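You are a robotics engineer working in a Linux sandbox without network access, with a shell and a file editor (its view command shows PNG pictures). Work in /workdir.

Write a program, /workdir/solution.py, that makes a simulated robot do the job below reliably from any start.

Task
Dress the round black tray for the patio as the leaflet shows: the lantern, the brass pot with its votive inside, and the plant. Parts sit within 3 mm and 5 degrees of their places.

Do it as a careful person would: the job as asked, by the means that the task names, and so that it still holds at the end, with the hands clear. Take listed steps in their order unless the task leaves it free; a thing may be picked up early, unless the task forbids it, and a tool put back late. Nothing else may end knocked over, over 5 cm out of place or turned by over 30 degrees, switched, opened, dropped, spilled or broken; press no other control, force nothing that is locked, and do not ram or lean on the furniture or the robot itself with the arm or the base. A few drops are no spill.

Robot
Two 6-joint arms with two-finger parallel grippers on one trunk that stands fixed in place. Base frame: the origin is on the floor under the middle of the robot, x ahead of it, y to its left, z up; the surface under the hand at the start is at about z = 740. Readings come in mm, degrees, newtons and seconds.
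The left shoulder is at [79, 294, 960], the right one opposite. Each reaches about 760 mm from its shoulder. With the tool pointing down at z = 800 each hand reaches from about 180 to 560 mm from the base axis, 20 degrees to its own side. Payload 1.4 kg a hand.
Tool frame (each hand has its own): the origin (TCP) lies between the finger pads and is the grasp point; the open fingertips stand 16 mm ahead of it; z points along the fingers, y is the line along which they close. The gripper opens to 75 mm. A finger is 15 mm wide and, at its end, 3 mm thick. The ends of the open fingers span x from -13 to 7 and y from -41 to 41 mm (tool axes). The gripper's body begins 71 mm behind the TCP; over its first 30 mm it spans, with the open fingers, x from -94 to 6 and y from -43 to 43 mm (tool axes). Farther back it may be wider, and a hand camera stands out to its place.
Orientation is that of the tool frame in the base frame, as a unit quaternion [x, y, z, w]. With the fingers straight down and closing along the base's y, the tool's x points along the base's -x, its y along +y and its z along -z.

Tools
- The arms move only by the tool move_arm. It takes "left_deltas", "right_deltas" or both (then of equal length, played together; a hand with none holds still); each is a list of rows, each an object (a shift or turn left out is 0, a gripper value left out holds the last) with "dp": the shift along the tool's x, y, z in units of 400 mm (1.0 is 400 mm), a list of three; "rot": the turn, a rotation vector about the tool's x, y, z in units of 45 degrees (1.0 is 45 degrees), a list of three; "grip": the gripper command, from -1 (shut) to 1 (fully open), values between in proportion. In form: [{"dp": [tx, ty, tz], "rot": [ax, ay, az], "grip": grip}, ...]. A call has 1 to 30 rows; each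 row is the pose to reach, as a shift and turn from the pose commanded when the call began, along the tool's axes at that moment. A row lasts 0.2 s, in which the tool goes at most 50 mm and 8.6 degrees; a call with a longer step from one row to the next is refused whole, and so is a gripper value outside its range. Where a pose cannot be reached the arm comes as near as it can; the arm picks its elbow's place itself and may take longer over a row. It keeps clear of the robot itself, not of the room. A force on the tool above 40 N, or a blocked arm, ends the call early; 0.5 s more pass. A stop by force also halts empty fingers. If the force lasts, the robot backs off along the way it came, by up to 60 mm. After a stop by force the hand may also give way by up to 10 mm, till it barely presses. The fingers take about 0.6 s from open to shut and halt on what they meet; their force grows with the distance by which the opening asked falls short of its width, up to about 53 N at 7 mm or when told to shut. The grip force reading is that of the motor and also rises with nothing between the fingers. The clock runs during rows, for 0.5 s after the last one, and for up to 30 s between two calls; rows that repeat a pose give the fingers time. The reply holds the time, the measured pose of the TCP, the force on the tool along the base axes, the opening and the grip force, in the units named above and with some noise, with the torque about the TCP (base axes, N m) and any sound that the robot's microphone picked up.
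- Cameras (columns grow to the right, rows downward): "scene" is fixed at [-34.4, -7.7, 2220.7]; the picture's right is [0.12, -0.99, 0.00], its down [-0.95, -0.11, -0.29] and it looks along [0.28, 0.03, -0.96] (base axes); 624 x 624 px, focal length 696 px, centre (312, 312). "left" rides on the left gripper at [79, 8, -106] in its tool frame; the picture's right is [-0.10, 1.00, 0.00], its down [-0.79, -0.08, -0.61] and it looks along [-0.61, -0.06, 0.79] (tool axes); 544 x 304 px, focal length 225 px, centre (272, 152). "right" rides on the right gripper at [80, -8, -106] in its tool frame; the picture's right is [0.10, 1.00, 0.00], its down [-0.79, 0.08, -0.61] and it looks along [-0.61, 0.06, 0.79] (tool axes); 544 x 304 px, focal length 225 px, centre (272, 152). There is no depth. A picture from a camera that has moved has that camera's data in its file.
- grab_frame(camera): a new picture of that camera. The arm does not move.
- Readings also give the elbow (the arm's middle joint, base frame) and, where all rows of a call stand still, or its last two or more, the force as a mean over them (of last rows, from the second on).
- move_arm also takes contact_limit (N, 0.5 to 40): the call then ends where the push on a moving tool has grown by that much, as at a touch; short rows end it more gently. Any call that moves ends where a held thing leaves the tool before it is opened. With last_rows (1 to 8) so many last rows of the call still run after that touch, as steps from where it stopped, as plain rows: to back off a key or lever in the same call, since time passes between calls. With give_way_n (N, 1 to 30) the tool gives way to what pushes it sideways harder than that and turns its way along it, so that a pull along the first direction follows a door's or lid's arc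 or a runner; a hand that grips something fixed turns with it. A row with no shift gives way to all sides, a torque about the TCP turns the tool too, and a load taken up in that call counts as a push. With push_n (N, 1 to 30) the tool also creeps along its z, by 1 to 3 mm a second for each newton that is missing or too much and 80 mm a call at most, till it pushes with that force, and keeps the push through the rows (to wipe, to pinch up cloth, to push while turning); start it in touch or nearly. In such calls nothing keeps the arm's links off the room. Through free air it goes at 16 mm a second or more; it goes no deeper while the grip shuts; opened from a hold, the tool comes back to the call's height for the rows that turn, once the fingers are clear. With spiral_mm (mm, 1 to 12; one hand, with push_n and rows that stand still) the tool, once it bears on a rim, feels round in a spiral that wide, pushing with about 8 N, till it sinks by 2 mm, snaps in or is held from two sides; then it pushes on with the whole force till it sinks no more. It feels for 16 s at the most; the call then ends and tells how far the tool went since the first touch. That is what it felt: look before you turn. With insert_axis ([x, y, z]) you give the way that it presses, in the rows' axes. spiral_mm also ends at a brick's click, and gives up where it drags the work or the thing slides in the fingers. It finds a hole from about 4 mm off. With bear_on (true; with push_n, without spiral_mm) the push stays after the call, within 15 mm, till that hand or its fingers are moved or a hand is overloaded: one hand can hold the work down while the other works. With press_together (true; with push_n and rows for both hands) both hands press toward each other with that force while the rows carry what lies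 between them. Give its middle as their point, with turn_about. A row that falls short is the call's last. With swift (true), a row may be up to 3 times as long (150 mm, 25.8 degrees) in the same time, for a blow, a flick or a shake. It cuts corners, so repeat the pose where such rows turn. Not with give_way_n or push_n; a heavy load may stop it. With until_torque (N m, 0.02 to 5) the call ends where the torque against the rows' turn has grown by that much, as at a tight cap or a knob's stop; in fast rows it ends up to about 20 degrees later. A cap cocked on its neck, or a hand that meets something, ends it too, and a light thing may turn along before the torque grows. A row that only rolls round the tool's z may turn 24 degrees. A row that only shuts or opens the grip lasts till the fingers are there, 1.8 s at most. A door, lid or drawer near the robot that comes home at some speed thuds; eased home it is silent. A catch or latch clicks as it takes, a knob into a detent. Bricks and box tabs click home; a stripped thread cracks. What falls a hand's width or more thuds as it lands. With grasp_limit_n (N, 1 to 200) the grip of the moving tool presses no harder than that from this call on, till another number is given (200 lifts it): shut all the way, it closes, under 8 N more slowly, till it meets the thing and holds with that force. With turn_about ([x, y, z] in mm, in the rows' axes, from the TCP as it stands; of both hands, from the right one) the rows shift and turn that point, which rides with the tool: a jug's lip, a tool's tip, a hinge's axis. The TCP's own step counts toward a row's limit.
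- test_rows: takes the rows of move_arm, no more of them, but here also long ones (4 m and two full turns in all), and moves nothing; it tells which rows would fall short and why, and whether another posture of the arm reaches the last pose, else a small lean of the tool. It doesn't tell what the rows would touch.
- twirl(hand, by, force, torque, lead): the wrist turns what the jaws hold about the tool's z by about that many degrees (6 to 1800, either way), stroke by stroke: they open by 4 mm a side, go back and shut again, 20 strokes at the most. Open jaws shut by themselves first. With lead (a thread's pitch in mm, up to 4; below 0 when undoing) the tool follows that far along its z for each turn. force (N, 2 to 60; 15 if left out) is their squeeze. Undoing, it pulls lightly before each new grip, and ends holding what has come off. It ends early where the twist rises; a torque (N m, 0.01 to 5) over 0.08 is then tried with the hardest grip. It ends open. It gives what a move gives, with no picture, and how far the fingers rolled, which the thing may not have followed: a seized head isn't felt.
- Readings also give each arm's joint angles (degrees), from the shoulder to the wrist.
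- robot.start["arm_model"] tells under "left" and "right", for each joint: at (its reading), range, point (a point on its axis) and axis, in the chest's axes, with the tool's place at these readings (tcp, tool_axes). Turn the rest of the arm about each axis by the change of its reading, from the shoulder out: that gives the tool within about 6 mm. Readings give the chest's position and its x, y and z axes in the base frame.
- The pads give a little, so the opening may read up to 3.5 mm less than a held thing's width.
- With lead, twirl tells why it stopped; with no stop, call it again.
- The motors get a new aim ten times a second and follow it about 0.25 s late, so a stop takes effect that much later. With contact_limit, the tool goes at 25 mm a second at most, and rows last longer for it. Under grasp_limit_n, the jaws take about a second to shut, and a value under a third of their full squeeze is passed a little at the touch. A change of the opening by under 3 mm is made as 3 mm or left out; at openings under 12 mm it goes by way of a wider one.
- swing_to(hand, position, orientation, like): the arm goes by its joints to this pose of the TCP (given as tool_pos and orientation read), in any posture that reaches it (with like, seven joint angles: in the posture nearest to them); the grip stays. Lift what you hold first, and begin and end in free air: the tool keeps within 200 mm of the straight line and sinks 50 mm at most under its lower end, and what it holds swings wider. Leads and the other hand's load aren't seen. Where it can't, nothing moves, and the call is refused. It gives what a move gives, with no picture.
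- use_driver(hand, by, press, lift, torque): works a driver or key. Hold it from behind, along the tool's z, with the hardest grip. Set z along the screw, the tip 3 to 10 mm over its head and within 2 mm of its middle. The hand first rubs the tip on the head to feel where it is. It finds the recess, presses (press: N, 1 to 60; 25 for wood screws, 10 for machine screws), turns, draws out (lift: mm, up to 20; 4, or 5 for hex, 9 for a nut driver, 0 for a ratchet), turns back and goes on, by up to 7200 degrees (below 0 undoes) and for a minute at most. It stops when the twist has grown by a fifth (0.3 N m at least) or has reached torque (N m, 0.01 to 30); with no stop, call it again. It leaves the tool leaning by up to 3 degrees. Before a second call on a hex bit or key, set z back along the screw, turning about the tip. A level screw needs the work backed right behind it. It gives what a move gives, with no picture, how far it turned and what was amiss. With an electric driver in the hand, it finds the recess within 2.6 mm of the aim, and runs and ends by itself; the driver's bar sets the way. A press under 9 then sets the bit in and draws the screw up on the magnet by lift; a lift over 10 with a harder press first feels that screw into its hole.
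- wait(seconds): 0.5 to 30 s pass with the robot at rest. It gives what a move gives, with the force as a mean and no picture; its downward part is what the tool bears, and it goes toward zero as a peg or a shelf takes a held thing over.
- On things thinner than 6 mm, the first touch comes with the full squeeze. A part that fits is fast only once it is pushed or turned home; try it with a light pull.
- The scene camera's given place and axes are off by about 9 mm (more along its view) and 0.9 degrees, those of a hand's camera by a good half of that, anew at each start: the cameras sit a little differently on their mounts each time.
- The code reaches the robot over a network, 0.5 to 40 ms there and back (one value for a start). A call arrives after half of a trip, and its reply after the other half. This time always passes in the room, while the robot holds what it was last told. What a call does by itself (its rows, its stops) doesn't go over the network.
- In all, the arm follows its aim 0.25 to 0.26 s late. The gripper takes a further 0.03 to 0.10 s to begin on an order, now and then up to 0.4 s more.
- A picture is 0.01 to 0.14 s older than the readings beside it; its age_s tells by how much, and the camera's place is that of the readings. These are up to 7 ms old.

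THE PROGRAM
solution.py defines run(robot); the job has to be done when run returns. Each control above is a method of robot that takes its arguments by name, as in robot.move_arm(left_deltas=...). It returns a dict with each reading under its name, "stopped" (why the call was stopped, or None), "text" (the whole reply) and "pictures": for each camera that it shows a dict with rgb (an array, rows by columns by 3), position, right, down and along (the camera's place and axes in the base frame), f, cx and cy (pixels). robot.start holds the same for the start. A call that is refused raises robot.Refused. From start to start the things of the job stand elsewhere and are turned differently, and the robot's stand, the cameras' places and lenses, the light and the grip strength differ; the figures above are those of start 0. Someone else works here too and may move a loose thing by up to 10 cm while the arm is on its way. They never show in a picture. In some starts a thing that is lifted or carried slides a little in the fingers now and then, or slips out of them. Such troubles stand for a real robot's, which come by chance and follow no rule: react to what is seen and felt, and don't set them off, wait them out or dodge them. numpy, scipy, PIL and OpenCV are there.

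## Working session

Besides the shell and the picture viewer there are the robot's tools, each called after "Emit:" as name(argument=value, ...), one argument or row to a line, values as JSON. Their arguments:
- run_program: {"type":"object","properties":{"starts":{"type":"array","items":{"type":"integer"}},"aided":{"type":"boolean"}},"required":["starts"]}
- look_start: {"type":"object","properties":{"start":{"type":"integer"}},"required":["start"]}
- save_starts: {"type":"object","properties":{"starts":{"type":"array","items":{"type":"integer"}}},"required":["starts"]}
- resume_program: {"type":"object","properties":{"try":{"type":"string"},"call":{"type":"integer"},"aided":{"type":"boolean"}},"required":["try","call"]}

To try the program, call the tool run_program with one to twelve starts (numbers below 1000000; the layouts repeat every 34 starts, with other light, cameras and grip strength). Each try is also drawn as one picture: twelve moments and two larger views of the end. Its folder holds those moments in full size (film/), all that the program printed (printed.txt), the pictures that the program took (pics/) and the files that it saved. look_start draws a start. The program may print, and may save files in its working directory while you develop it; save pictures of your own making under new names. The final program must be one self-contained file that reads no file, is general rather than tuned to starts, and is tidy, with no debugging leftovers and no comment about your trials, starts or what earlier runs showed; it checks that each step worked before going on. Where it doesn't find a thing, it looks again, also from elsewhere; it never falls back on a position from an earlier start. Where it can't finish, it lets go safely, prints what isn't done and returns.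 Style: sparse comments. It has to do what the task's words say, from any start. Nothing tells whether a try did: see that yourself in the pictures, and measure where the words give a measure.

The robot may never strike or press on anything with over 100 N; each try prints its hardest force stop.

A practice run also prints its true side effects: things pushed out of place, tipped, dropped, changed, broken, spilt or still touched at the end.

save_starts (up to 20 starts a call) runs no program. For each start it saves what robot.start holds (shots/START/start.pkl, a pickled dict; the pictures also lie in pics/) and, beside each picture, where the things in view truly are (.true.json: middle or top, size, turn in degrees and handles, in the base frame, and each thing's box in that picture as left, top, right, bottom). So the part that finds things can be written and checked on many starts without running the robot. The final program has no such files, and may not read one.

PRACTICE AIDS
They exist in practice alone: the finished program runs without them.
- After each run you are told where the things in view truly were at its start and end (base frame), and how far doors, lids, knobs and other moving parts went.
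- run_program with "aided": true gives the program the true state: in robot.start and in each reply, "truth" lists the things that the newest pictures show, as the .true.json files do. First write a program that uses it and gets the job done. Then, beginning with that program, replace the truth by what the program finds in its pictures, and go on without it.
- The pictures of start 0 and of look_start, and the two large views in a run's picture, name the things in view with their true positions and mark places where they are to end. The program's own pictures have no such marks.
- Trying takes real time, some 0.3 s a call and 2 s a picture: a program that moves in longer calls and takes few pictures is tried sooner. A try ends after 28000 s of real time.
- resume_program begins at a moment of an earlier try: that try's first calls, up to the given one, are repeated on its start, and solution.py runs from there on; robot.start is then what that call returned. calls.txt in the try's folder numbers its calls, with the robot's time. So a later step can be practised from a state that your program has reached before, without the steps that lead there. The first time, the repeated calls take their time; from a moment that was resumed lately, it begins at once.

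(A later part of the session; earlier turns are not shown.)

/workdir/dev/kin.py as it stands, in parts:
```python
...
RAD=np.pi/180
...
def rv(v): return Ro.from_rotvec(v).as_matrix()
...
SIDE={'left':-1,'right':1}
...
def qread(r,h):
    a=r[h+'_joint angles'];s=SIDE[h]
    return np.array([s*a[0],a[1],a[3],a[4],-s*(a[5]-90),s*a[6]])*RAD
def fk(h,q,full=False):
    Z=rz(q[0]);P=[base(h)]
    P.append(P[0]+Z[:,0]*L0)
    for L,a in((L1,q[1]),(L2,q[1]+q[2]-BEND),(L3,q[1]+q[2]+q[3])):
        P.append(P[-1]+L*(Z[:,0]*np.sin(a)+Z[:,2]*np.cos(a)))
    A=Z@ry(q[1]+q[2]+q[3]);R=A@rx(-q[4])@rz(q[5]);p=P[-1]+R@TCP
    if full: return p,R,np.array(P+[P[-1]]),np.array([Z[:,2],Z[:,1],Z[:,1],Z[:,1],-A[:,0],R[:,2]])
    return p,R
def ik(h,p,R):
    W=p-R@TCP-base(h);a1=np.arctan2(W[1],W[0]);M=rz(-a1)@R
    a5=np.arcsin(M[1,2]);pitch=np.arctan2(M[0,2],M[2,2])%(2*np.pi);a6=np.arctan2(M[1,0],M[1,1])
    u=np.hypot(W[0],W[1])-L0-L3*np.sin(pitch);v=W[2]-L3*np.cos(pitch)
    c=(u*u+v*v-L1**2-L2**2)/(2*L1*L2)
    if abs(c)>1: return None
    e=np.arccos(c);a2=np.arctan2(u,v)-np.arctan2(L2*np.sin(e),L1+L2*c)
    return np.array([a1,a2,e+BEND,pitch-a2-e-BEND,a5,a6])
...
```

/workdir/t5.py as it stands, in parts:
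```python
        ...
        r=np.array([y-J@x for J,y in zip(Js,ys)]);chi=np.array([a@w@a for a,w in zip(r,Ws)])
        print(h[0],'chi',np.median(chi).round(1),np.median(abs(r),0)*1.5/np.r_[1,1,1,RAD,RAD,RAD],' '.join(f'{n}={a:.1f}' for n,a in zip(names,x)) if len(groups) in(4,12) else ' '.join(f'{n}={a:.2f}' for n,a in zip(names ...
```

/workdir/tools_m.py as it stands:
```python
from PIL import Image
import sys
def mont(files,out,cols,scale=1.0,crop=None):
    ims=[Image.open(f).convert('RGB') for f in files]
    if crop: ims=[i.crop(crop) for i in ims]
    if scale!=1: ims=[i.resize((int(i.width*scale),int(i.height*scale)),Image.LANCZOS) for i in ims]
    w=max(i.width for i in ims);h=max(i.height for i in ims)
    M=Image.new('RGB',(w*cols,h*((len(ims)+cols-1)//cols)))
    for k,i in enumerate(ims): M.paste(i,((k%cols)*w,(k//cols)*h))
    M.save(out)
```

View /workdir/pics/a.png

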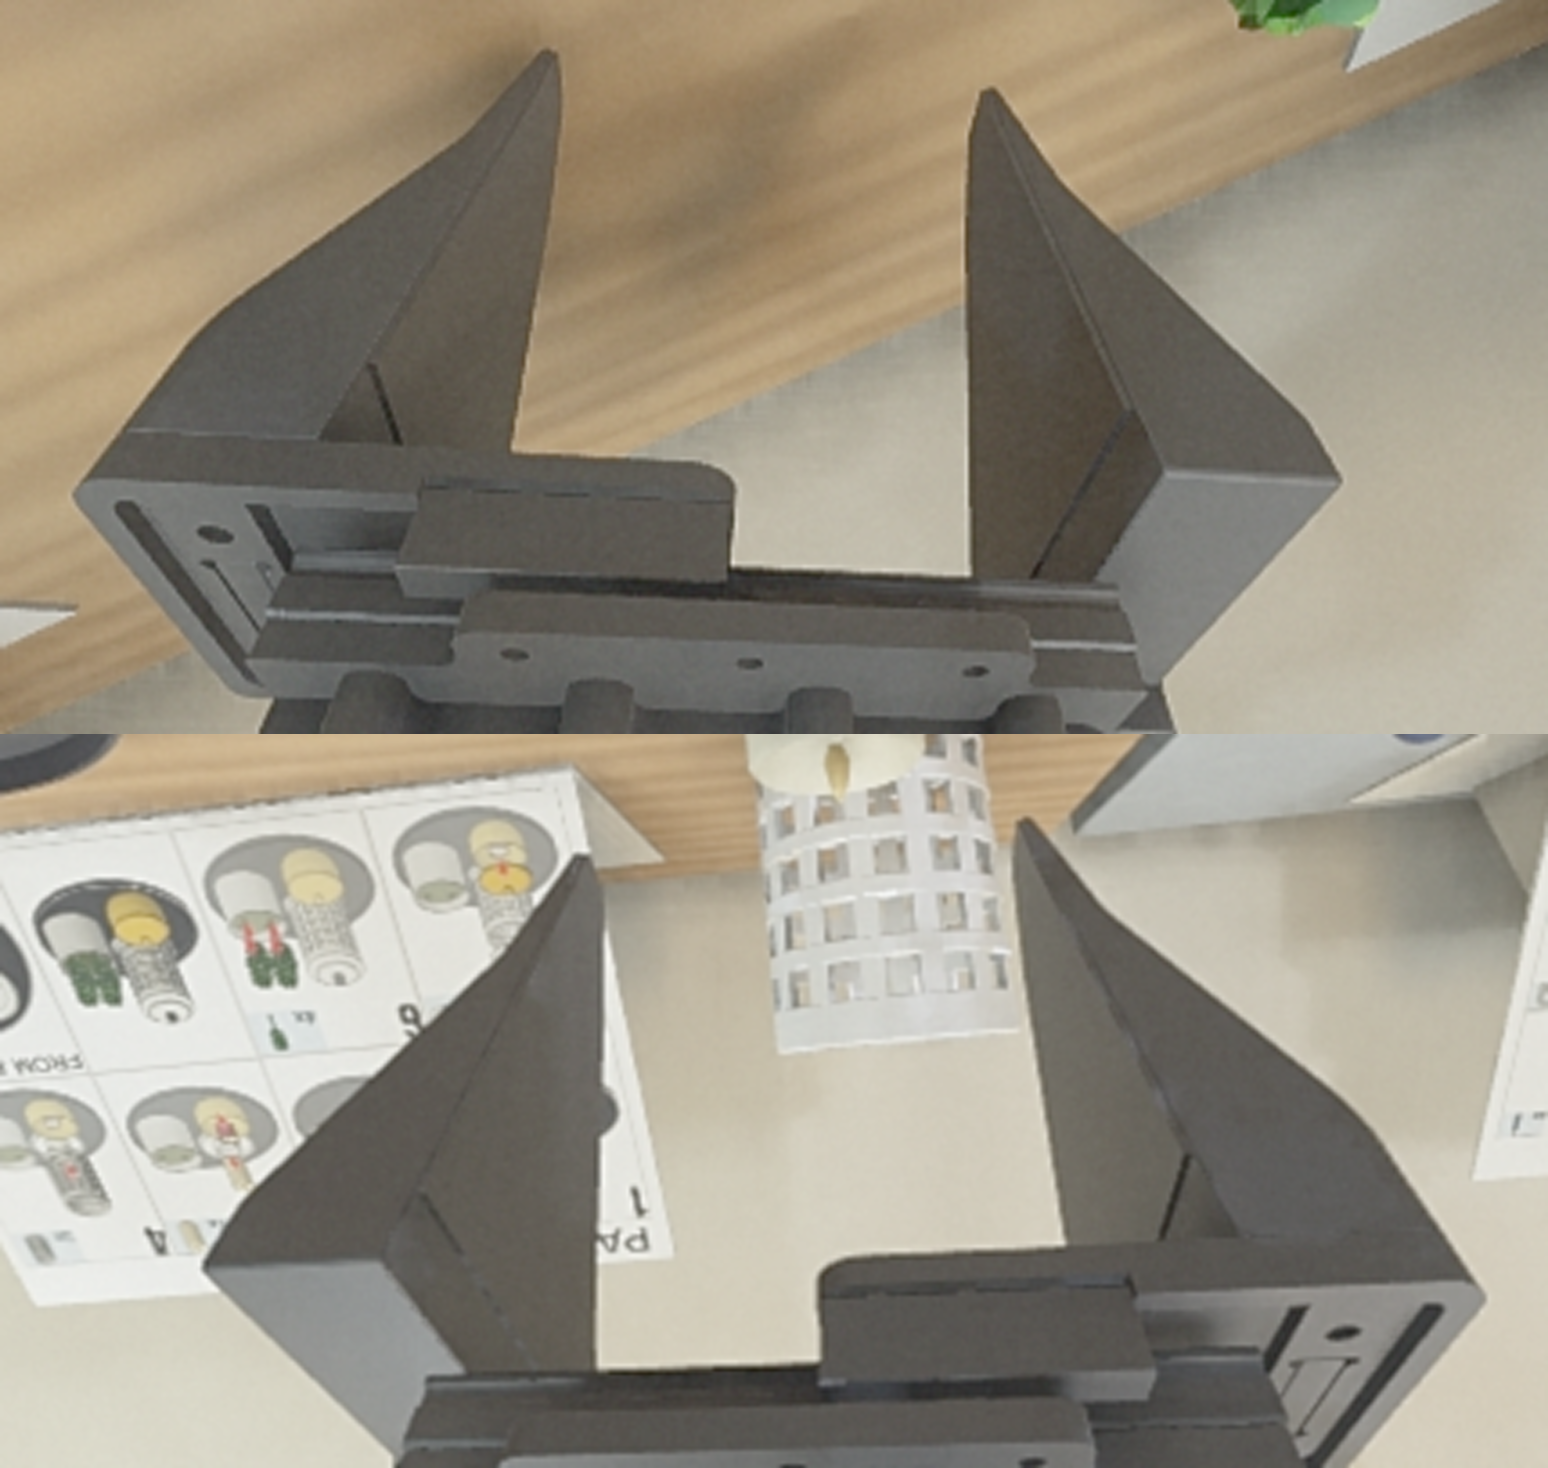

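```bash
cd /workdir && cat > t8.py <<'E'
import sys;sys.path.insert(0,'dev')
from kin import *
from scipy.optimize import least_squares
F=224.7
M={'left':rv(np.array([-28.441,-31.367,91.766])*RAD),'right':rv(np.array([-30.581,-27.72,81.083])*RAD)}
D={'right':(0,dict(tip=[(552,50),(985,88)],kink=[(468,132),(1060,185)],sh=[(205,327),(1305,418)],bi=[None,(1165,470)],notch=[(370,363),(1130,410)],bo=[(75,494),(1342,480)],tb=[(561,88),(969,128)],back=[(513,450),(971,575)],fr=[(322,437),(1165,470)],
   car=[(735,495),None],car2=[(705,465),None],rail=[(735,568),(971,577)])),
   'left':(734,dict(tip=[(586,855),(1020,818)],kink=[(505,955),(1108,912)],sh=[(243,1205),(1366,1125)],notch=[(420,1192),(1188,1152)],bo=[(203,1266),(1486,1298)],tb=[(603,892),(1013,860)],back=[(597,1368),(1065,1245)],fr=[(385,1260),(1238,1238)]))}
for h,(oy,d) in D.items():
    def ray(p): u=(np.array(p)-[0,oy]+.5)/3.6-.5+[50,100];return M[h]@np.r_[(u-[271.5,151.5])/F,1]
    a,b=[ray(p) for p in d['tip']]
    s=least_squares(lambda x:np.r_[x[:3]+a*x[3]-[4,-37.5,16],x[:3]+b*x[4]-[4,37.5,16]],[80,0,-106,150,150]);c=s.x[:3];print(h,c,s.fun)
    for k,(p,q) in d.items():
        o=[]
        for z,sg in((p,-1),(q,1)):
            if z: r=ray(z);o.append(c+r*(sg*37.5-c[1])/r[1])
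        if p and q:
            a,b=ray(p),ray(q)*[1,-1,1];t=np.linalg.lstsq(np.c_[a,-b],c*[1,-1,1]-c,rcond=None)[0];print(k,'tri',(c+a*t[0]).round(1),'plane',*np.round(o,1))
        else: print(k,*np.round(o,1))
E
python t8.py; ls runs/008_start2 runs/008_start2/film; python - <<'E'
from PIL import Image
import glob
print([(f,Image.open(f).size) for f in sorted(glob.glob('/workdir/runs/008_start2/film/*'))])
E
```

```text
right [  73.64   -2.21 -106.9 ] [ 0.05  0.    0.03 -0.05 -0.   -0.03]
tip tri [  4.1 -37.5  15.9] plane [  4.1 -37.5  16. ] [ 3.9 37.5 16. ]
kink tri [ 18.3 -34.9 -29.6] plane [ 13.9 -37.5 -23.5] [ 13.6  37.5 -24.4]
sh tri [ 41.7 -27.9 -80.2] plane [ 29.7 -37.5 -70.1] [ 30.1  37.5 -72.2]
bi [ 11.5  37.5 -64.3]
notch tri [ 18.3 -32.2 -63.2] plane [  8.4 -37.5 -55.4] [  9.7  37.5 -56.4]
bo tri [  61.4  -12.  -100.1] plane [ 29.8 -37.5 -82.3] [ 30.1  37.5 -77. ]
tb tri [ -0.9 -35.5  12.2] plane [ -5.4 -37.5  19.3] [-6.4 37.5 18.8]
back tri [  63.9   -5.1 -100.5] plane [-45.6 -37.5 -28.6] [-50.6  37.5 -43.1]
fr tri [ 22.6 -30.4 -73.2] plane [  9.7 -37.5 -64.7] [ 11.5  37.5 -64.3]
car [ 3026.2   -37.5 -1901.6]
car2 [-1018.    -37.5   603.5]
rail tri [  60.5   -2.  -100.2] plane [ 2018.    -37.5 -1095.1] [-50.7  37.5 -43.3]
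left [  77.42    7.06 -102.87] [-0.05  0.   -0.03  0.05 -0.    0.03]
tip tri [  4.  -37.5  16. ] plane [  3.9 -37.5  16. ] [ 4.  37.5 16. ]
kink tri [  4.1 -44.2 -10.5] plane [ 13.7 -37.5 -22.6] [ 17.   37.5 -27.4]
sh tri [ 19.7 -47.3 -62.3] plane [ 30.1 -37.5 -69.6] [ 34.3  37.5 -71.6]
notch tri [ 11.5 -36.9 -56.2] plane [ 10.6 -37.5 -55.6] [  9.9  37.5 -55.7]
bo tri [ 29.8 -37.9 -74. ] plane [ 30.3 -37.5 -74.3] [ 34.4  37.5 -82.4]
tb tri [ -6.1 -37.5  18.8] plane [ -6.  -37.5  18.7] [-6.2 37.5 18.6]
back tri [ 14.7 -14.5 -75.1] plane [-52.3 -37.5 -45.4] [-45.5  37.5 -32.8]
fr tri [ 10.1 -38.4 -62.5] plane [ 11.5 -37.5 -63.3] [ 11.8  37.5 -65.7]
runs/008_start2:
calls.txt
film
film.png
log.pkl
log.txt
pics
printed.txt
solution.py

runs/008_start2/film:
00_0s.png
01_7s.png
02_20s.png
03_27s.png
04_39s.png
05_46s.png
06_60s.png
07_67s.png
08_79s.png
09_85s.png
10_97s.png
11_97s.png
[('/workdir/runs/008_start2/film/00_0s.png', (640, 400)), ('/workdir/runs/008_start2/film/01_7s.png', (640, 400)), ('/workdir/runs/008_start2/film/02_20s.png', (640, 400)), ('/workdir/runs/008_start2/film/03_27s.png', (640, 400)), ('/workdir/runs/008_start2/film/04_39s.png', (640, 400)), ('/workdir/runs/008_start2/film/05_46s.png', (640, 400)), ('/workdir/runs/008_start2/film/06_60s.png', (640, 400)), ('/workdir/runs/008_start2/film/07_67s.png', (640, 400)), ('/workdir/runs/008_start2/film/08_79s.png', (640, 400)), ('/workdir/runs/008_start2/film/09_85s.png', (640, 400)), ('/workdir/runs/008_start2/film/10_97s.png', (640, 400)), ('/workdir/runs/008_start2/film/11_97s.png', (640, 400))]
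```

```bash
cd /workdir && python -c "
from tools_m import *
mont(['runs/008_start2/film/00_0s.png','runs/008_start2/film/05_46s.png','shots/19/pics/000_scene.png','shots/30/pics/000_scene.png'],'pics/a.png',2,1.25)"; cat shots/19/pics/000_scene.json shots/30/pics/000_scene.json
```

```text
{"position": [-6.5, 991.6, 1159.1], "right": [-0.8791, -0.4766, 0.0], "down": [-0.1851, 0.3414, -0.9215], "along": [0.4392, -0.8101, -0.3883], "f": 759.7, "cx": 312.0, "cy": 312.0, "age_s": 0.06}{"position": [35.8, -927.4, 1140.0], "right": [0.8766, -0.4812, 0.0], "down": [-0.1541, -0.2807, -0.9474], "along": [0.4558, 0.8305, -0.3202], "f": 599.1, "cx": 312.0, "cy": 312.0, "age_s": 0.053}
```

View /workdir/pics/a.png

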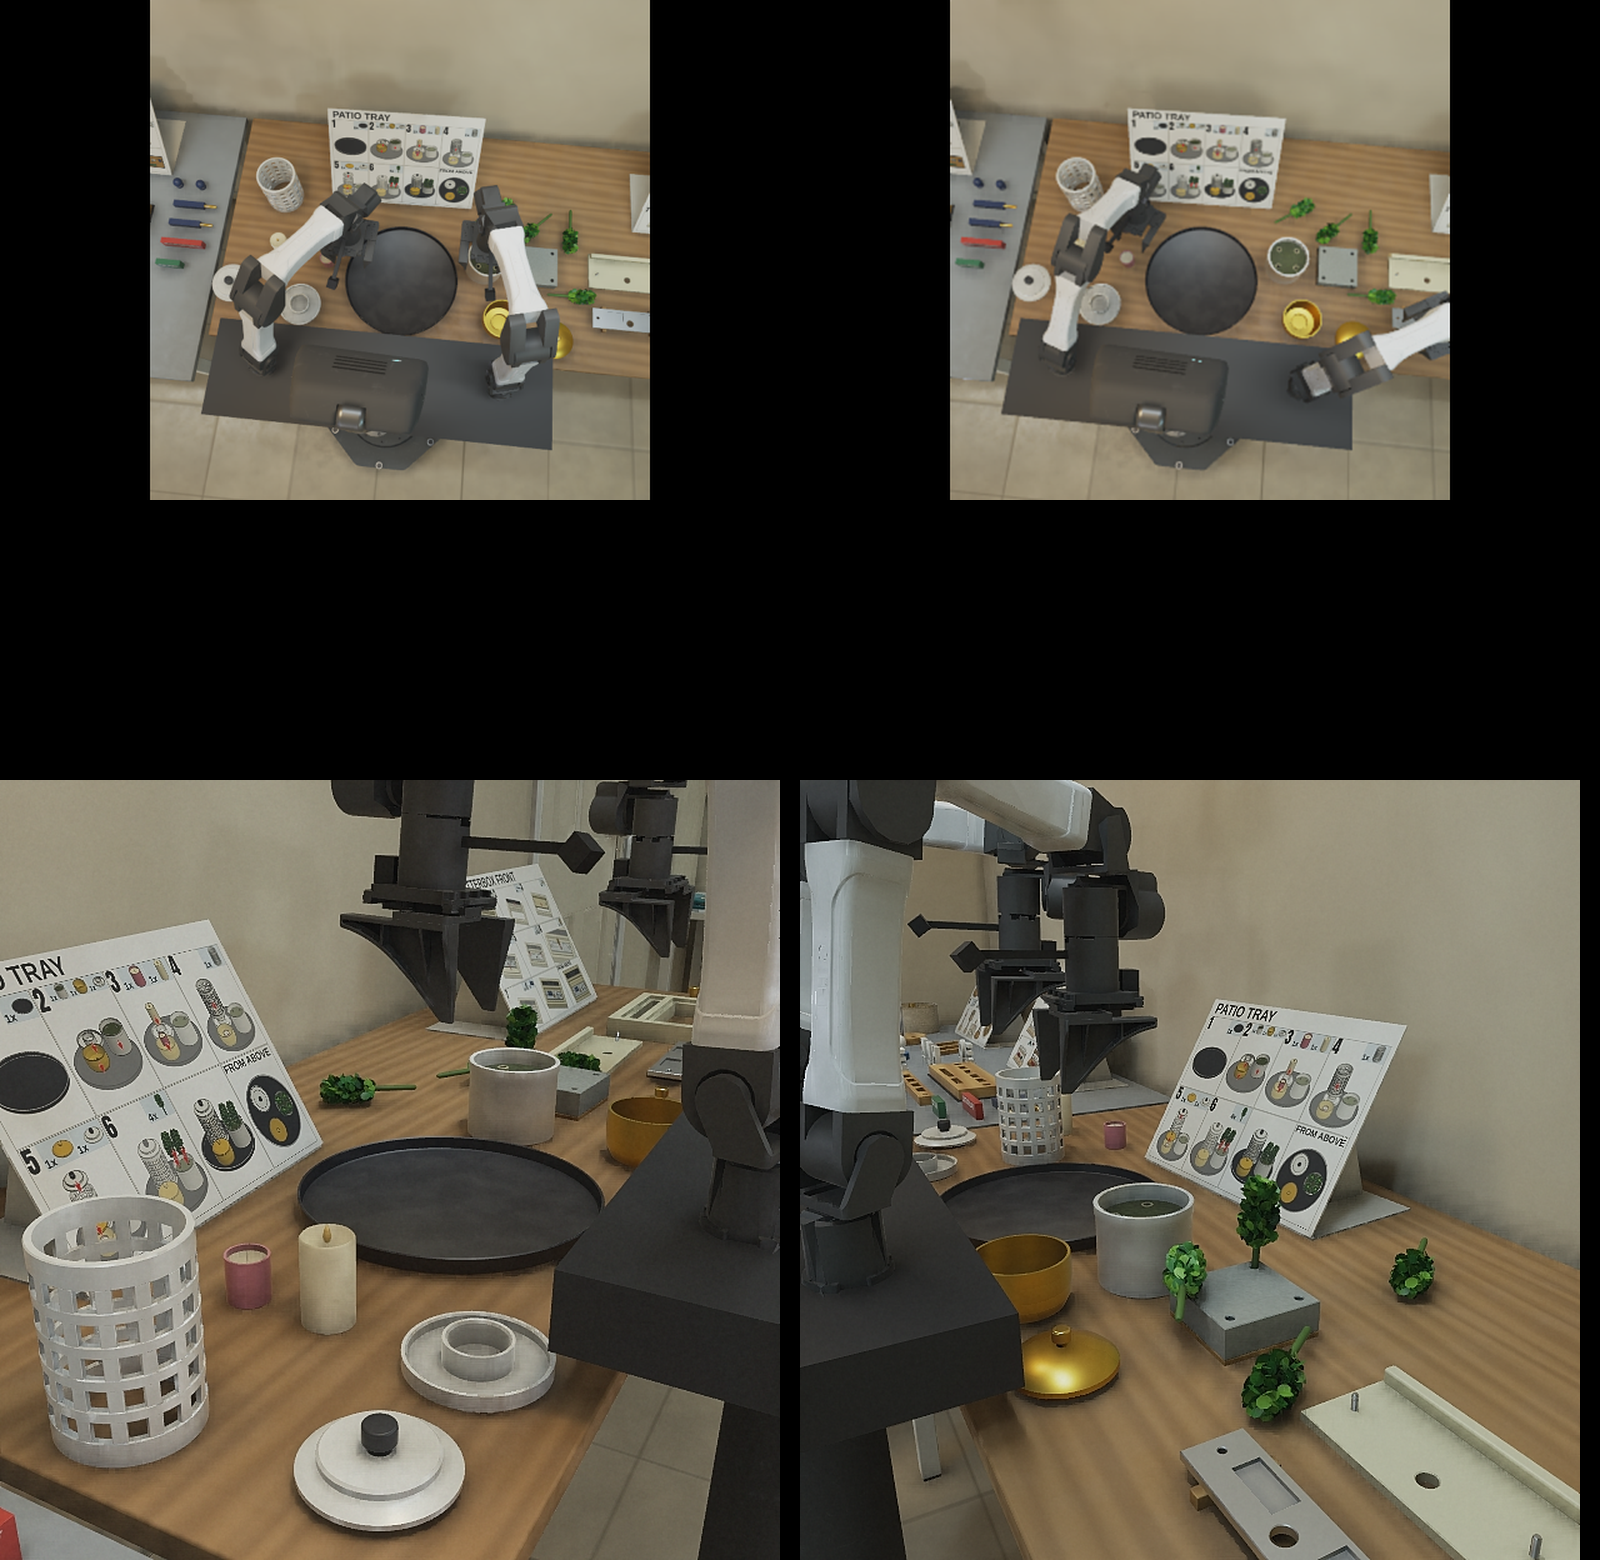

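```bash
cd /workdir && cat > t9.py <<'E'
import json,numpy as np
np.set_printoptions(precision=1,suppress=True)
def ray(f,u):
    j=json.load(open(f));return np.array(j['position']),np.array(j['along'])+np.array(j['right'])*(u[0]-j['cx'])/j['f']+np.array(j['down'])*(u[1]-j['cy'])/j['f']
def tri(L):
    A=np.zeros((3,3));b=np.zeros(3)
    for c,d in L: d=d/np.linalg.norm(d);M=np.eye(3)-np.outer(d,d);A+=M;b+=M@c
    return np.linalg.solve(A,b)
m=np.array([1,-1,1])
a=ray('shots/19/pics/000_scene.json',(445,394));b=ray('shots/30/pics/000_scene.json',(174,434))
c=ray('shots/0/pics/000_scene.json',(82,418));d=ray('runs/008_start2/pics/049_right.json',(280,84))
for z in (870,880,893,900):
    print(z,*[r[0]+r[1]*(z-r[0][2])/r[1][2] for r in(a,b,c,d)])
for r in (ray('shots/19/pics/000_scene.json',(439,458)),ray('shots/30/pics/000_scene.json',(178,484))): print(r[0]+r[1]*(390-abs(r[0][1]))/-abs(r[1][1]))
E
python t9.py; python - <<'E'
import cv2,numpy as np
f=lambda im:(255*(im/255.)**.55).astype(np.uint8)
a=cv2.imread('/workdir/shots/19/pics/000_scene.png')[0:210,250:500];b=cv2.imread('/workdir/shots/30/pics/000_scene.png')[50:260,80:330]
cv2.imwrite('/workdir/pics/a.png',cv2.resize(f(np.hstack([a,b])),None,fx=3.2,fy=3.2,interpolation=cv2.INTER_CUBIC))
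E
```

```text
870 [150.8 483.8 870. ] [ 152.9 -462.2  870. ] [100.2 456.5 870. ] [ 151.7 -427.4  870. ]
880 [145.3 501.4 880. ] [ 148.5 -479.4  880. ] [ 99.2 453.  880. ] [ 145.6 -424.9  880. ]
893 [138.2 524.2 893. ] [ 142.9 -501.8  893. ] [ 97.9 448.6 893. ] [ 137.7 -421.8  893. ]
900 [134.4 536.5 900. ] [ 139.9 -513.9  900. ] [ 97.2 446.2 900. ] [ 133.5 -420.1  900. ]
[180.9 390.  746.4]
[ 170.8 -390.   768.9]
```

View /workdir/pics/a.png

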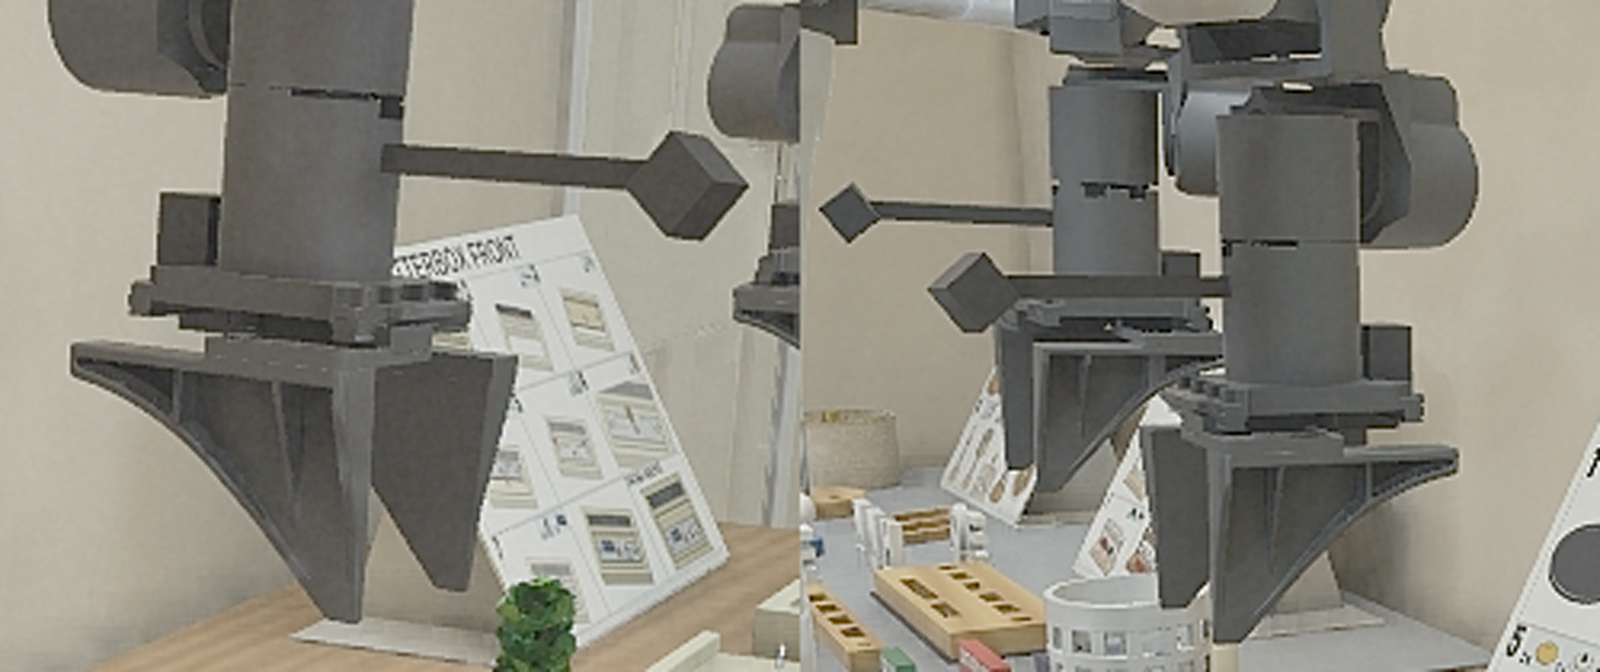

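```bash
cd /workdir
ls /tmp/D2.pkl && sed -i "s/^for groups in .*/for groups in (['o','ct','cr','g','bt','br'],['o','ct','cr','g','bt','br','d'],['o','ct','cr','g','bt','br','d','s'],['o','ct','cr','g','bt','br','d','k'],['o','ct','cr','g','bt','br','d','L','tw','ty']):/; s/if len(groups) in(4,12) else/if len(groups) in(7,) else/; s/groups\[4:\]/groups[7:]/" t5.py && python t5.py; cat runs/009_start7/solution.py; tail -30 runs/009_start7/log.txt
```

```text
/tmp/D2.pkl
== ['o', 'ct', 'cr', 'g', 'bt', 'br']
l chi 8.8 [1.76 0.96 1.11 0.17 0.23 0.31] 
r chi 6.2 [0.87 0.8  0.64 0.1  0.22 0.18] 
l chi 7.3 [0.91 0.62 1.04 0.15 0.16 0.2 ] 
r chi 6.7 [0.7  0.82 0.44 0.13 0.14 0.28] 
== ['o', 'ct', 'cr', 'g', 'bt', 'br', 'd']
l chi 3.6 [1.64 1.08 0.93 0.18 0.21 0.15] o0=0.4 o1=-0.3 o2=0.1 o3=0.0 o4=-1.3 o5=1.4 ct0=1.6 cr0=-0.3 bt0=1.8 br0=0.1 ct1=-1.1 cr1=0.3 bt1=0.6 br1=-0.8 ct2=-6.1 cr2=0.1 bt2=1.2 g1=0.1 g2=0.1 g3=0.7 g4=1.3 d0=-0.1 d1=-0.1 d2=-0.1 d3=-0.1 d4=-0.1 d5=-0.1
r chi 1.6 [0.52 0.5  0.3  0.1  0.13 0.04] o0=-0.4 o1=0.2 o2=0.1 o3=1.7 o4=1.4 o5=0.6 ct0=4.7 cr0=-0.4 bt0=6.6 br0=-0.0 ct1=-0.1 cr1=-0.5 bt1=-1.8 br1=-1.2 ct2=-6.8 cr2=0.0 bt2=-2.2 g1=0.1 g2=0.0 g3=0.7 g4=1.2 d0=-0.2 d1=-0.1 d2=-0.0 d3=-0.0 d4=-0.1 d5=-0.1
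l chi 2.6 [0.69 0.27 0.9  0.14 0.17 0.14] o0=0.0 o1=0.8 o2=-0.1 o3=4.1 o4=-0.7 o5=1.0 ct0=-2.2 cr0=0.4 bt0=17.7 br0=0.2 ct1=-2.1 cr1=0.1 bt1=2.0 br1=-1.7 ct2=10.9 cr2=0.1 bt2=-5.1 g1=0.1 g2=0.1 g3=0.6 g4=0.9 d0=-0.1 d1=-0.1 d2=-0.0 d3=-0.1 d4=-0.1 d5=-0.0
r chi 0.9 [0.39 0.37 0.24 0.05 0.09 0.05] o0=0.1 o1=-0.2 o2=0.6 o3=2.4 o4=0.6 o5=-0.3 ct0=-1.5 cr0=0.2 bt0=11.0 br0=-0.4 ct1=-4.9 cr1=0.3 bt1=-1.6 br1=-0.4 ct2=4.0 cr2=0.0 bt2=-3.9 g1=0.0 g2=-0.1 g3=0.8 g4=0.7 d0=-0.2 d1=-0.0 d2=-0.0 d3=-0.1 d4=-0.1 d5=-0.1
== ['o', 'ct', 'cr', 'g', 'bt', 'br', 'd', 's']
l chi 3.5 [1.66 1.03 0.95 0.12 0.2  0.15] s3=0.16 s4=0.19
r chi 1.7 [0.41 0.5  0.19 0.1  0.12 0.04] s3=0.13 s4=0.13
l chi 2.7 [0.75 0.3  0.95 0.14 0.18 0.15] s3=0.06 s4=-0.06
r chi 0.8 [0.36 0.33 0.23 0.04 0.08 0.05] s3=0.14 s4=0.15
== ['o', 'ct', 'cr', 'g', 'bt', 'br', 'd', 'k']
l chi 3.4 [1.87 1.14 0.8  0.18 0.2  0.14] k0=0.04 k1=0.10 k2=-0.09 k3=-0.01 k4=-0.61 k5=-0.01
r chi 1.6 [0.49 0.47 0.23 0.09 0.12 0.05] k0=0.04 k1=0.33 k2=0.22 k3=0.17 k4=-0.27 k5=-0.00
l chi 2.6 [0.69 0.31 0.9  0.1  0.13 0.08] k0=0.21 k1=-0.03 k2=-0.08 k3=0.00 k4=-0.39 k5=-0.01
r chi 0.8 [0.39 0.35 0.24 0.05 0.1  0.05] k0=0.01 k1=0.12 k2=-0.03 k3=0.16 k4=-0.24 k5=0.00
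== ['o', 'ct', 'cr', 'g', 'bt', 'br', 'd', 'L', 'tw', 'ty']
l chi 3.4 [1.53 0.97 0.5  0.19 0.13 0.16] L1=-0.71 tw1=-0.21 ty1=0.23 L2=0.27 tw2=-0.05 ty2=0.07 L3=-4.03 tw3=0.15 ty3=-0.64
r chi 1.8 [0.43 0.46 0.38 0.11 0.14 0.05] L1=0.49 tw1=-0.02 ty1=-0.05 L2=0.80 tw2=-0.05 ty2=-0.01 L3=-0.35 tw3=0.04 ty3=-0.33
l chi 2.6 [0.8  0.36 0.85 0.12 0.14 0.13] L1=-0.58 tw1=0.13 ty1=-0.17 L2=0.97 tw2=0.02 ty2=-0.04 L3=-0.02 tw3=-0.02 ty3=-0.35
r chi 0.9 [0.46 0.32 0.23 0.05 0.09 0.05] L1=0.01 tw1=-0.15 ty1=-0.06 L2=-0.18 tw2=0.01 ty2=-0.01 L3=-0.10 tw3=0.04 ty3=0.27
import sys
sys.path.insert(0,'/workdir/dev')
from expl import *
def run(robot):
    b=Ex(robot);h='right'
    band=np.array([.4,1.35,1.05,1.05,.95,.95])*RAD
    def send(qs):
        b.poses(h,[fk(h,q) for q in qs]);return qread(b.last,h)
    q0=ik(h,np.array([400,-130,930.]),ori(25,15));b.goq(h,q0)
    rng=np.random.default_rng(0)
    # repeatability of the lag vs. step size and speed
    for amp,n,hold in [(.3,1,1),(.6,1,1),(1,1,1),(1,1,3),(1,4,1),(2,4,1),(2,2,1),(1,8,1),(3,10,1)]:
        out=[]
        for k in range(10):
            s=np.ones(6)*(1 if k%2 else -1)*[1,1,-1,1,1,1]
            qa=qread(b.last,h);qt=qa+s*amp*RAD
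            qs=[qa+(qt-qa)*(i+1)/n+s*band for i in range(n)]
            q=send(qs+[qs[-1]]*hold);e=(q-qt)/RAD
            q2=send([qs[-1]]*3)
            out.append(np.r_[e*s,(q2-q)/RAD*s])
        out=np.array(out)
        b.pr(amp,n,hold,'\n -',out[0::2,:6].mean(0),out[0::2,:6].std(0),'\n +',out[1::2,:6].mean(0),out[1::2,:6].std(0),'creep',out[:,6:].mean(0))
    b.save()
right [26.57 20.06 91.55 53.39 -0.41  1.51] [ 0.03 -0.86  0.85  0.81  0.81 -0.81] [ 1.  1. -1. -1. -1.  1.]
0.3 1 1 
 - [ 0.06 -0.14  0.06 -0.14 -0.02 -0.06] [0.05 0.05 0.44 0.21 0.1  0.05] 
 + [0.12 0.1  0.16 0.24 0.02 0.12] [0.04 0.19 0.19 0.1  0.04 0.15] creep [0.   0.02 0.03 0.04 0.02 0.03]
0.6 1 1 
 - [-0.12 -0.34  0.34 -0.16 -0.04 -0.1 ] [0.1  0.16 0.31 0.1  0.08 0.11] 
 + [ 0.12 -0.22 -0.5  -0.18 -0.12  0.1 ] [0.1  0.16 0.09 0.16 0.07 0.06] creep [0.03 0.04 0.05 0.12 0.01 0.06]
1 1 1 
 - [-0.04 -0.6   0.22 -0.16 -0.16 -0.04] [0.1  0.23 0.28 0.17 0.08 0.15] 
 + [ 0.14 -0.1  -0.28 -0.18 -0.1   0.1 ] [0.22 0.11 0.17 0.1  0.06 0.13] creep [0.01 0.1  0.12 0.17 0.04 0.05]
1 1 3 
 - [ 0.18 -0.42  0.24 -0.24 -0.16  0.18] [0.16 0.07 0.16 0.08 0.1  0.15] 
 + [-0.12 -0.26 -0.26  0.06 -0.06 -0.12] [0.15 0.12 0.16 0.17 0.05 0.17] creep [0.   0.02 0.03 0.01 0.02 0.  ]
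1 4 1 
 - [ 0.02 -0.56 -0.   -0.24 -0.12  0.12] [0.04 0.2  0.17 0.08 0.07 0.12] 
 + [-0.08 -0.12 -0.14 -0.02 -0.1  -0.16] [0.1  0.18 0.29 0.22 0.13 0.16] creep [0.03 0.03 0.07 0.06 0.03 0.03]
2 4 1 
 - [-0.02 -0.48  0.32 -0.   -0.18  0.08] [0.07 0.17 0.27 0.22 0.04 0.16] 
 + [-0.08 -0.12 -0.22 -0.16 -0.02 -0.06] [0.1  0.17 0.16 0.08 0.12 0.14] creep [0.02 0.05 0.08 0.08 0.03 0.04]
2 2 1 
 - [ 0.16 -0.26  0.42 -0.06 -0.2   0.12] [0.15 0.12 0.2  0.21 0.06 0.13] 
 + [ 0.12 -0.1  -0.08 -0.08 -0.14 -0.14] [0.07 0.26 0.22 0.15 0.08 0.08] creep [0.02 0.07 0.14 0.16 0.09 0.09]
1 8 1 
 - [ 0.   -0.36  0.34 -0.1  -0.26  0.3 ] [0.06 0.14 0.1  0.14 0.08 0.  ] 
 + [-0.02 -0.1  -0.02 -0.02 -0.16  0.04] [0.07 0.06 0.1  0.12 0.08 0.1 ] creep [0.05 0.05 0.13 0.09 0.03 0.01]
3 10 1 
 - [-0.02 -0.38  0.28 -0.18 -0.14  0.08] [0.07 0.07 0.07 0.04 0.05 0.07] 
 + [-0.02  0.06  0.04 -0.06 -0.14 -0.08] [0.12 0.12 0.14 0.14 0.1  0.12] creep [0.   0.01 0.02 0.02 0.01 0.04]
```

```bash
cd /workdir && cat > t10.py <<'E'
import sys,pickle;sys.path.insert(0,'dev')
from kin import *
for run in ('006_start0','006_start7','009_start7'):
  L=pickle.load(open(f'runs/{run}/log.pkl','rb'))
  for h in SIDE:
    Y=[];Tq=[];G=[];S=[];qp=qread(L[0][2],h)
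    for n,k,r in L:
        if n!='move_arm' or h+'_deltas' not in k: continue
        q=qread(r,h);u=ik(h,*k['cmd'][h]);p,R,P,A=fk(h,q,True)
        if any('reach' in a for a in r) or r['stopped']: print('reset');break
        tq=(np.cross(A,p-P)/1000)@r[h+'_contact_force']+A@r[h+'_ft_torque']
        ms=[(P[1]+P[2])/2,(P[2]+P[3])/2,P[3],P[4]+R[:,2]*60];mm=[1.2,1.,.5,.9]
        g=[0]+[sum(m*np.cross(x-P[j],[0,0,-9.8])@A[j] for x,m in list(zip(ms,mm))[min(j-1,3) if j!=3 else 3:])/1000 for j in range(1,5)]+[0]
        Y.append((u-q)/RAD);Tq.append(tq);G.append(g);S.append(np.where(abs(q-qp)>(3 if '006' in run else .9)*RAD,np.sign(q-qp),0));qp=q
    if len(Y)<10: continue
    Y,Tq,G,S=map(np.array,(Y,Tq,G,S))
    print(run,h,len(Y),'kp',(Tq*Y).sum(0)/(Y*Y).sum(0)/RAD)
    for j in range(6):
        m=S[:,j]!=0;A=np.c_[np.ones(len(Y)),S[:,j],G[:,j],S[:,j]*abs(G[:,j])][m];x=np.linalg.solve(A.T@A+np.diag([.01,.01,.01,.01]),A.T@Y[m,j]);print('  ',j,x,'res %.2f'%np.std(A@x-Y[m,j]),'g %.1f..%.1f'%(G[:,j].min(),G[:,j].max()),'tq res %.2f'%np.std(Tq[:,j]-np.polyval(np.polyfit(Y[:,j],Tq[:,j],1),Y[:,j])))
E
python t10.py
```

```text
006_start0 left 33 kp [ -66.22   34.34 -129.17   78.74   -4.39  -11.55]
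   0 [-0.06  0.36  0.    0.  ] res 0.22 g 0.0..0.0 tq res 0.74
   1 [-0.09  0.58 -0.01  0.1 ] res 0.23 g 2.8..11.1 tq res 0.61
   2 [ 1.16  0.3  -0.26  0.16] res 0.26 g 4.4..5.6 tq res 0.97
   3 [ 0.    0.94 -0.03  0.19] res 0.26 g -0.1..1.0 tq res 1.43
   4 [ 0.11  1.23 -0.71  0.28] res 0.18 g -0.1..0.3 tq res 0.22
   5 [-0.16  1.18  0.    0.  ] res 0.37 g 0.0..0.0 tq res 0.26
006_start0 right 29 kp [ -73.15   40.66 -122.33   45.14   -4.88   -8.96]
   0 [0.01 0.25 0.   0.  ] res 0.17 g 0.0..0.0 tq res 0.66
   1 [ 0.2   0.28 -0.06  0.15] res 0.18 g 2.6..10.5 tq res 0.61
   2 [ 0.12  1.1  -0.07  0.01] res 0.24 g 4.6..5.5 tq res 0.74
   3 [ 0.06  0.94 -0.12  0.42] res 0.22 g -0.1..0.8 tq res 1.65
   4 [-0.06  0.89 -0.66  0.23] res 0.16 g -0.3..0.1 tq res 0.21
   5 [0.07 0.9  0.   0.  ] res 0.16 g 0.0..0.0 tq res 0.28
006_start7 left 31 kp [ -52.63   22.53 -113.89   41.22   -5.18   -4.12]
   0 [0.04 0.24 0.   0.  ] res 0.24 g 0.0..0.0 tq res 0.45
   1 [-0.15  0.44 -0.03  0.15] res 0.19 g 2.2..10.4 tq res 0.70
   2 [-0.1  -1.99  0.02  0.6 ] res 0.28 g 4.4..5.4 tq res 1.06
   3 [-0.03  1.31 -0.02  0.39] res 0.25 g -0.2..0.8 tq res 1.11
   4 [-0.06  1.08 -0.33 -0.19] res 0.18 g -0.2..0.3 tq res 0.13
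   5 [0.07 1.   0.   0.  ] res 0.29 g 0.0..0.0 tq res 0.19
006_start7 right 32 kp [ -39.75   19.01 -106.12   53.03   -4.48   -0.66]
   0 [-0.06  0.38  0.    0.  ] res 0.20 g 0.0..0.0 tq res 0.64
   1 [ 0.12  0.9  -0.05  0.07] res 0.22 g 3.6..10.1 tq res 0.70
   2 [ 0.48 -0.86 -0.1   0.38] res 0.36 g 4.6..5.2 tq res 1.08
   3 [-0.15  0.92  0.42  0.72] res 0.29 g -0.0..0.5 tq res 1.26
   4 [-0.03  1.04 -0.71  0.04] res 0.15 g -0.3..0.2 tq res 0.18
   5 [0.05 1.09 0.   0.  ] res 0.35 g 0.0..0.0 tq res 0.25
009_start7 right 181 kp [ -30.29   22.83 -137.22   89.58  -16.25   -8.84]
   0 [-0.    0.35  0.    0.  ] res 0.14 g 0.0..0.0 tq res 0.17
   1 [ 0.15 -0.   -0.05  0.21] res 0.18 g 7.1..7.7 tq res 0.23
   2 [-0.03  1.06 -0.04 -0.04] res 0.22 g 3.3..4.9 tq res 0.72
   3 [0.01 1.01 0.14 0.38] res 0.17 g -0.4..0.3 tq res 0.43
   4 [-0.04  1.05 -0.24  0.4 ] res 0.09 g -0.0..0.0 tq res 0.09
   5 [0.07 0.88 0.   0.  ] res 0.14 g 0.0..0.0 tq res 0.04
```

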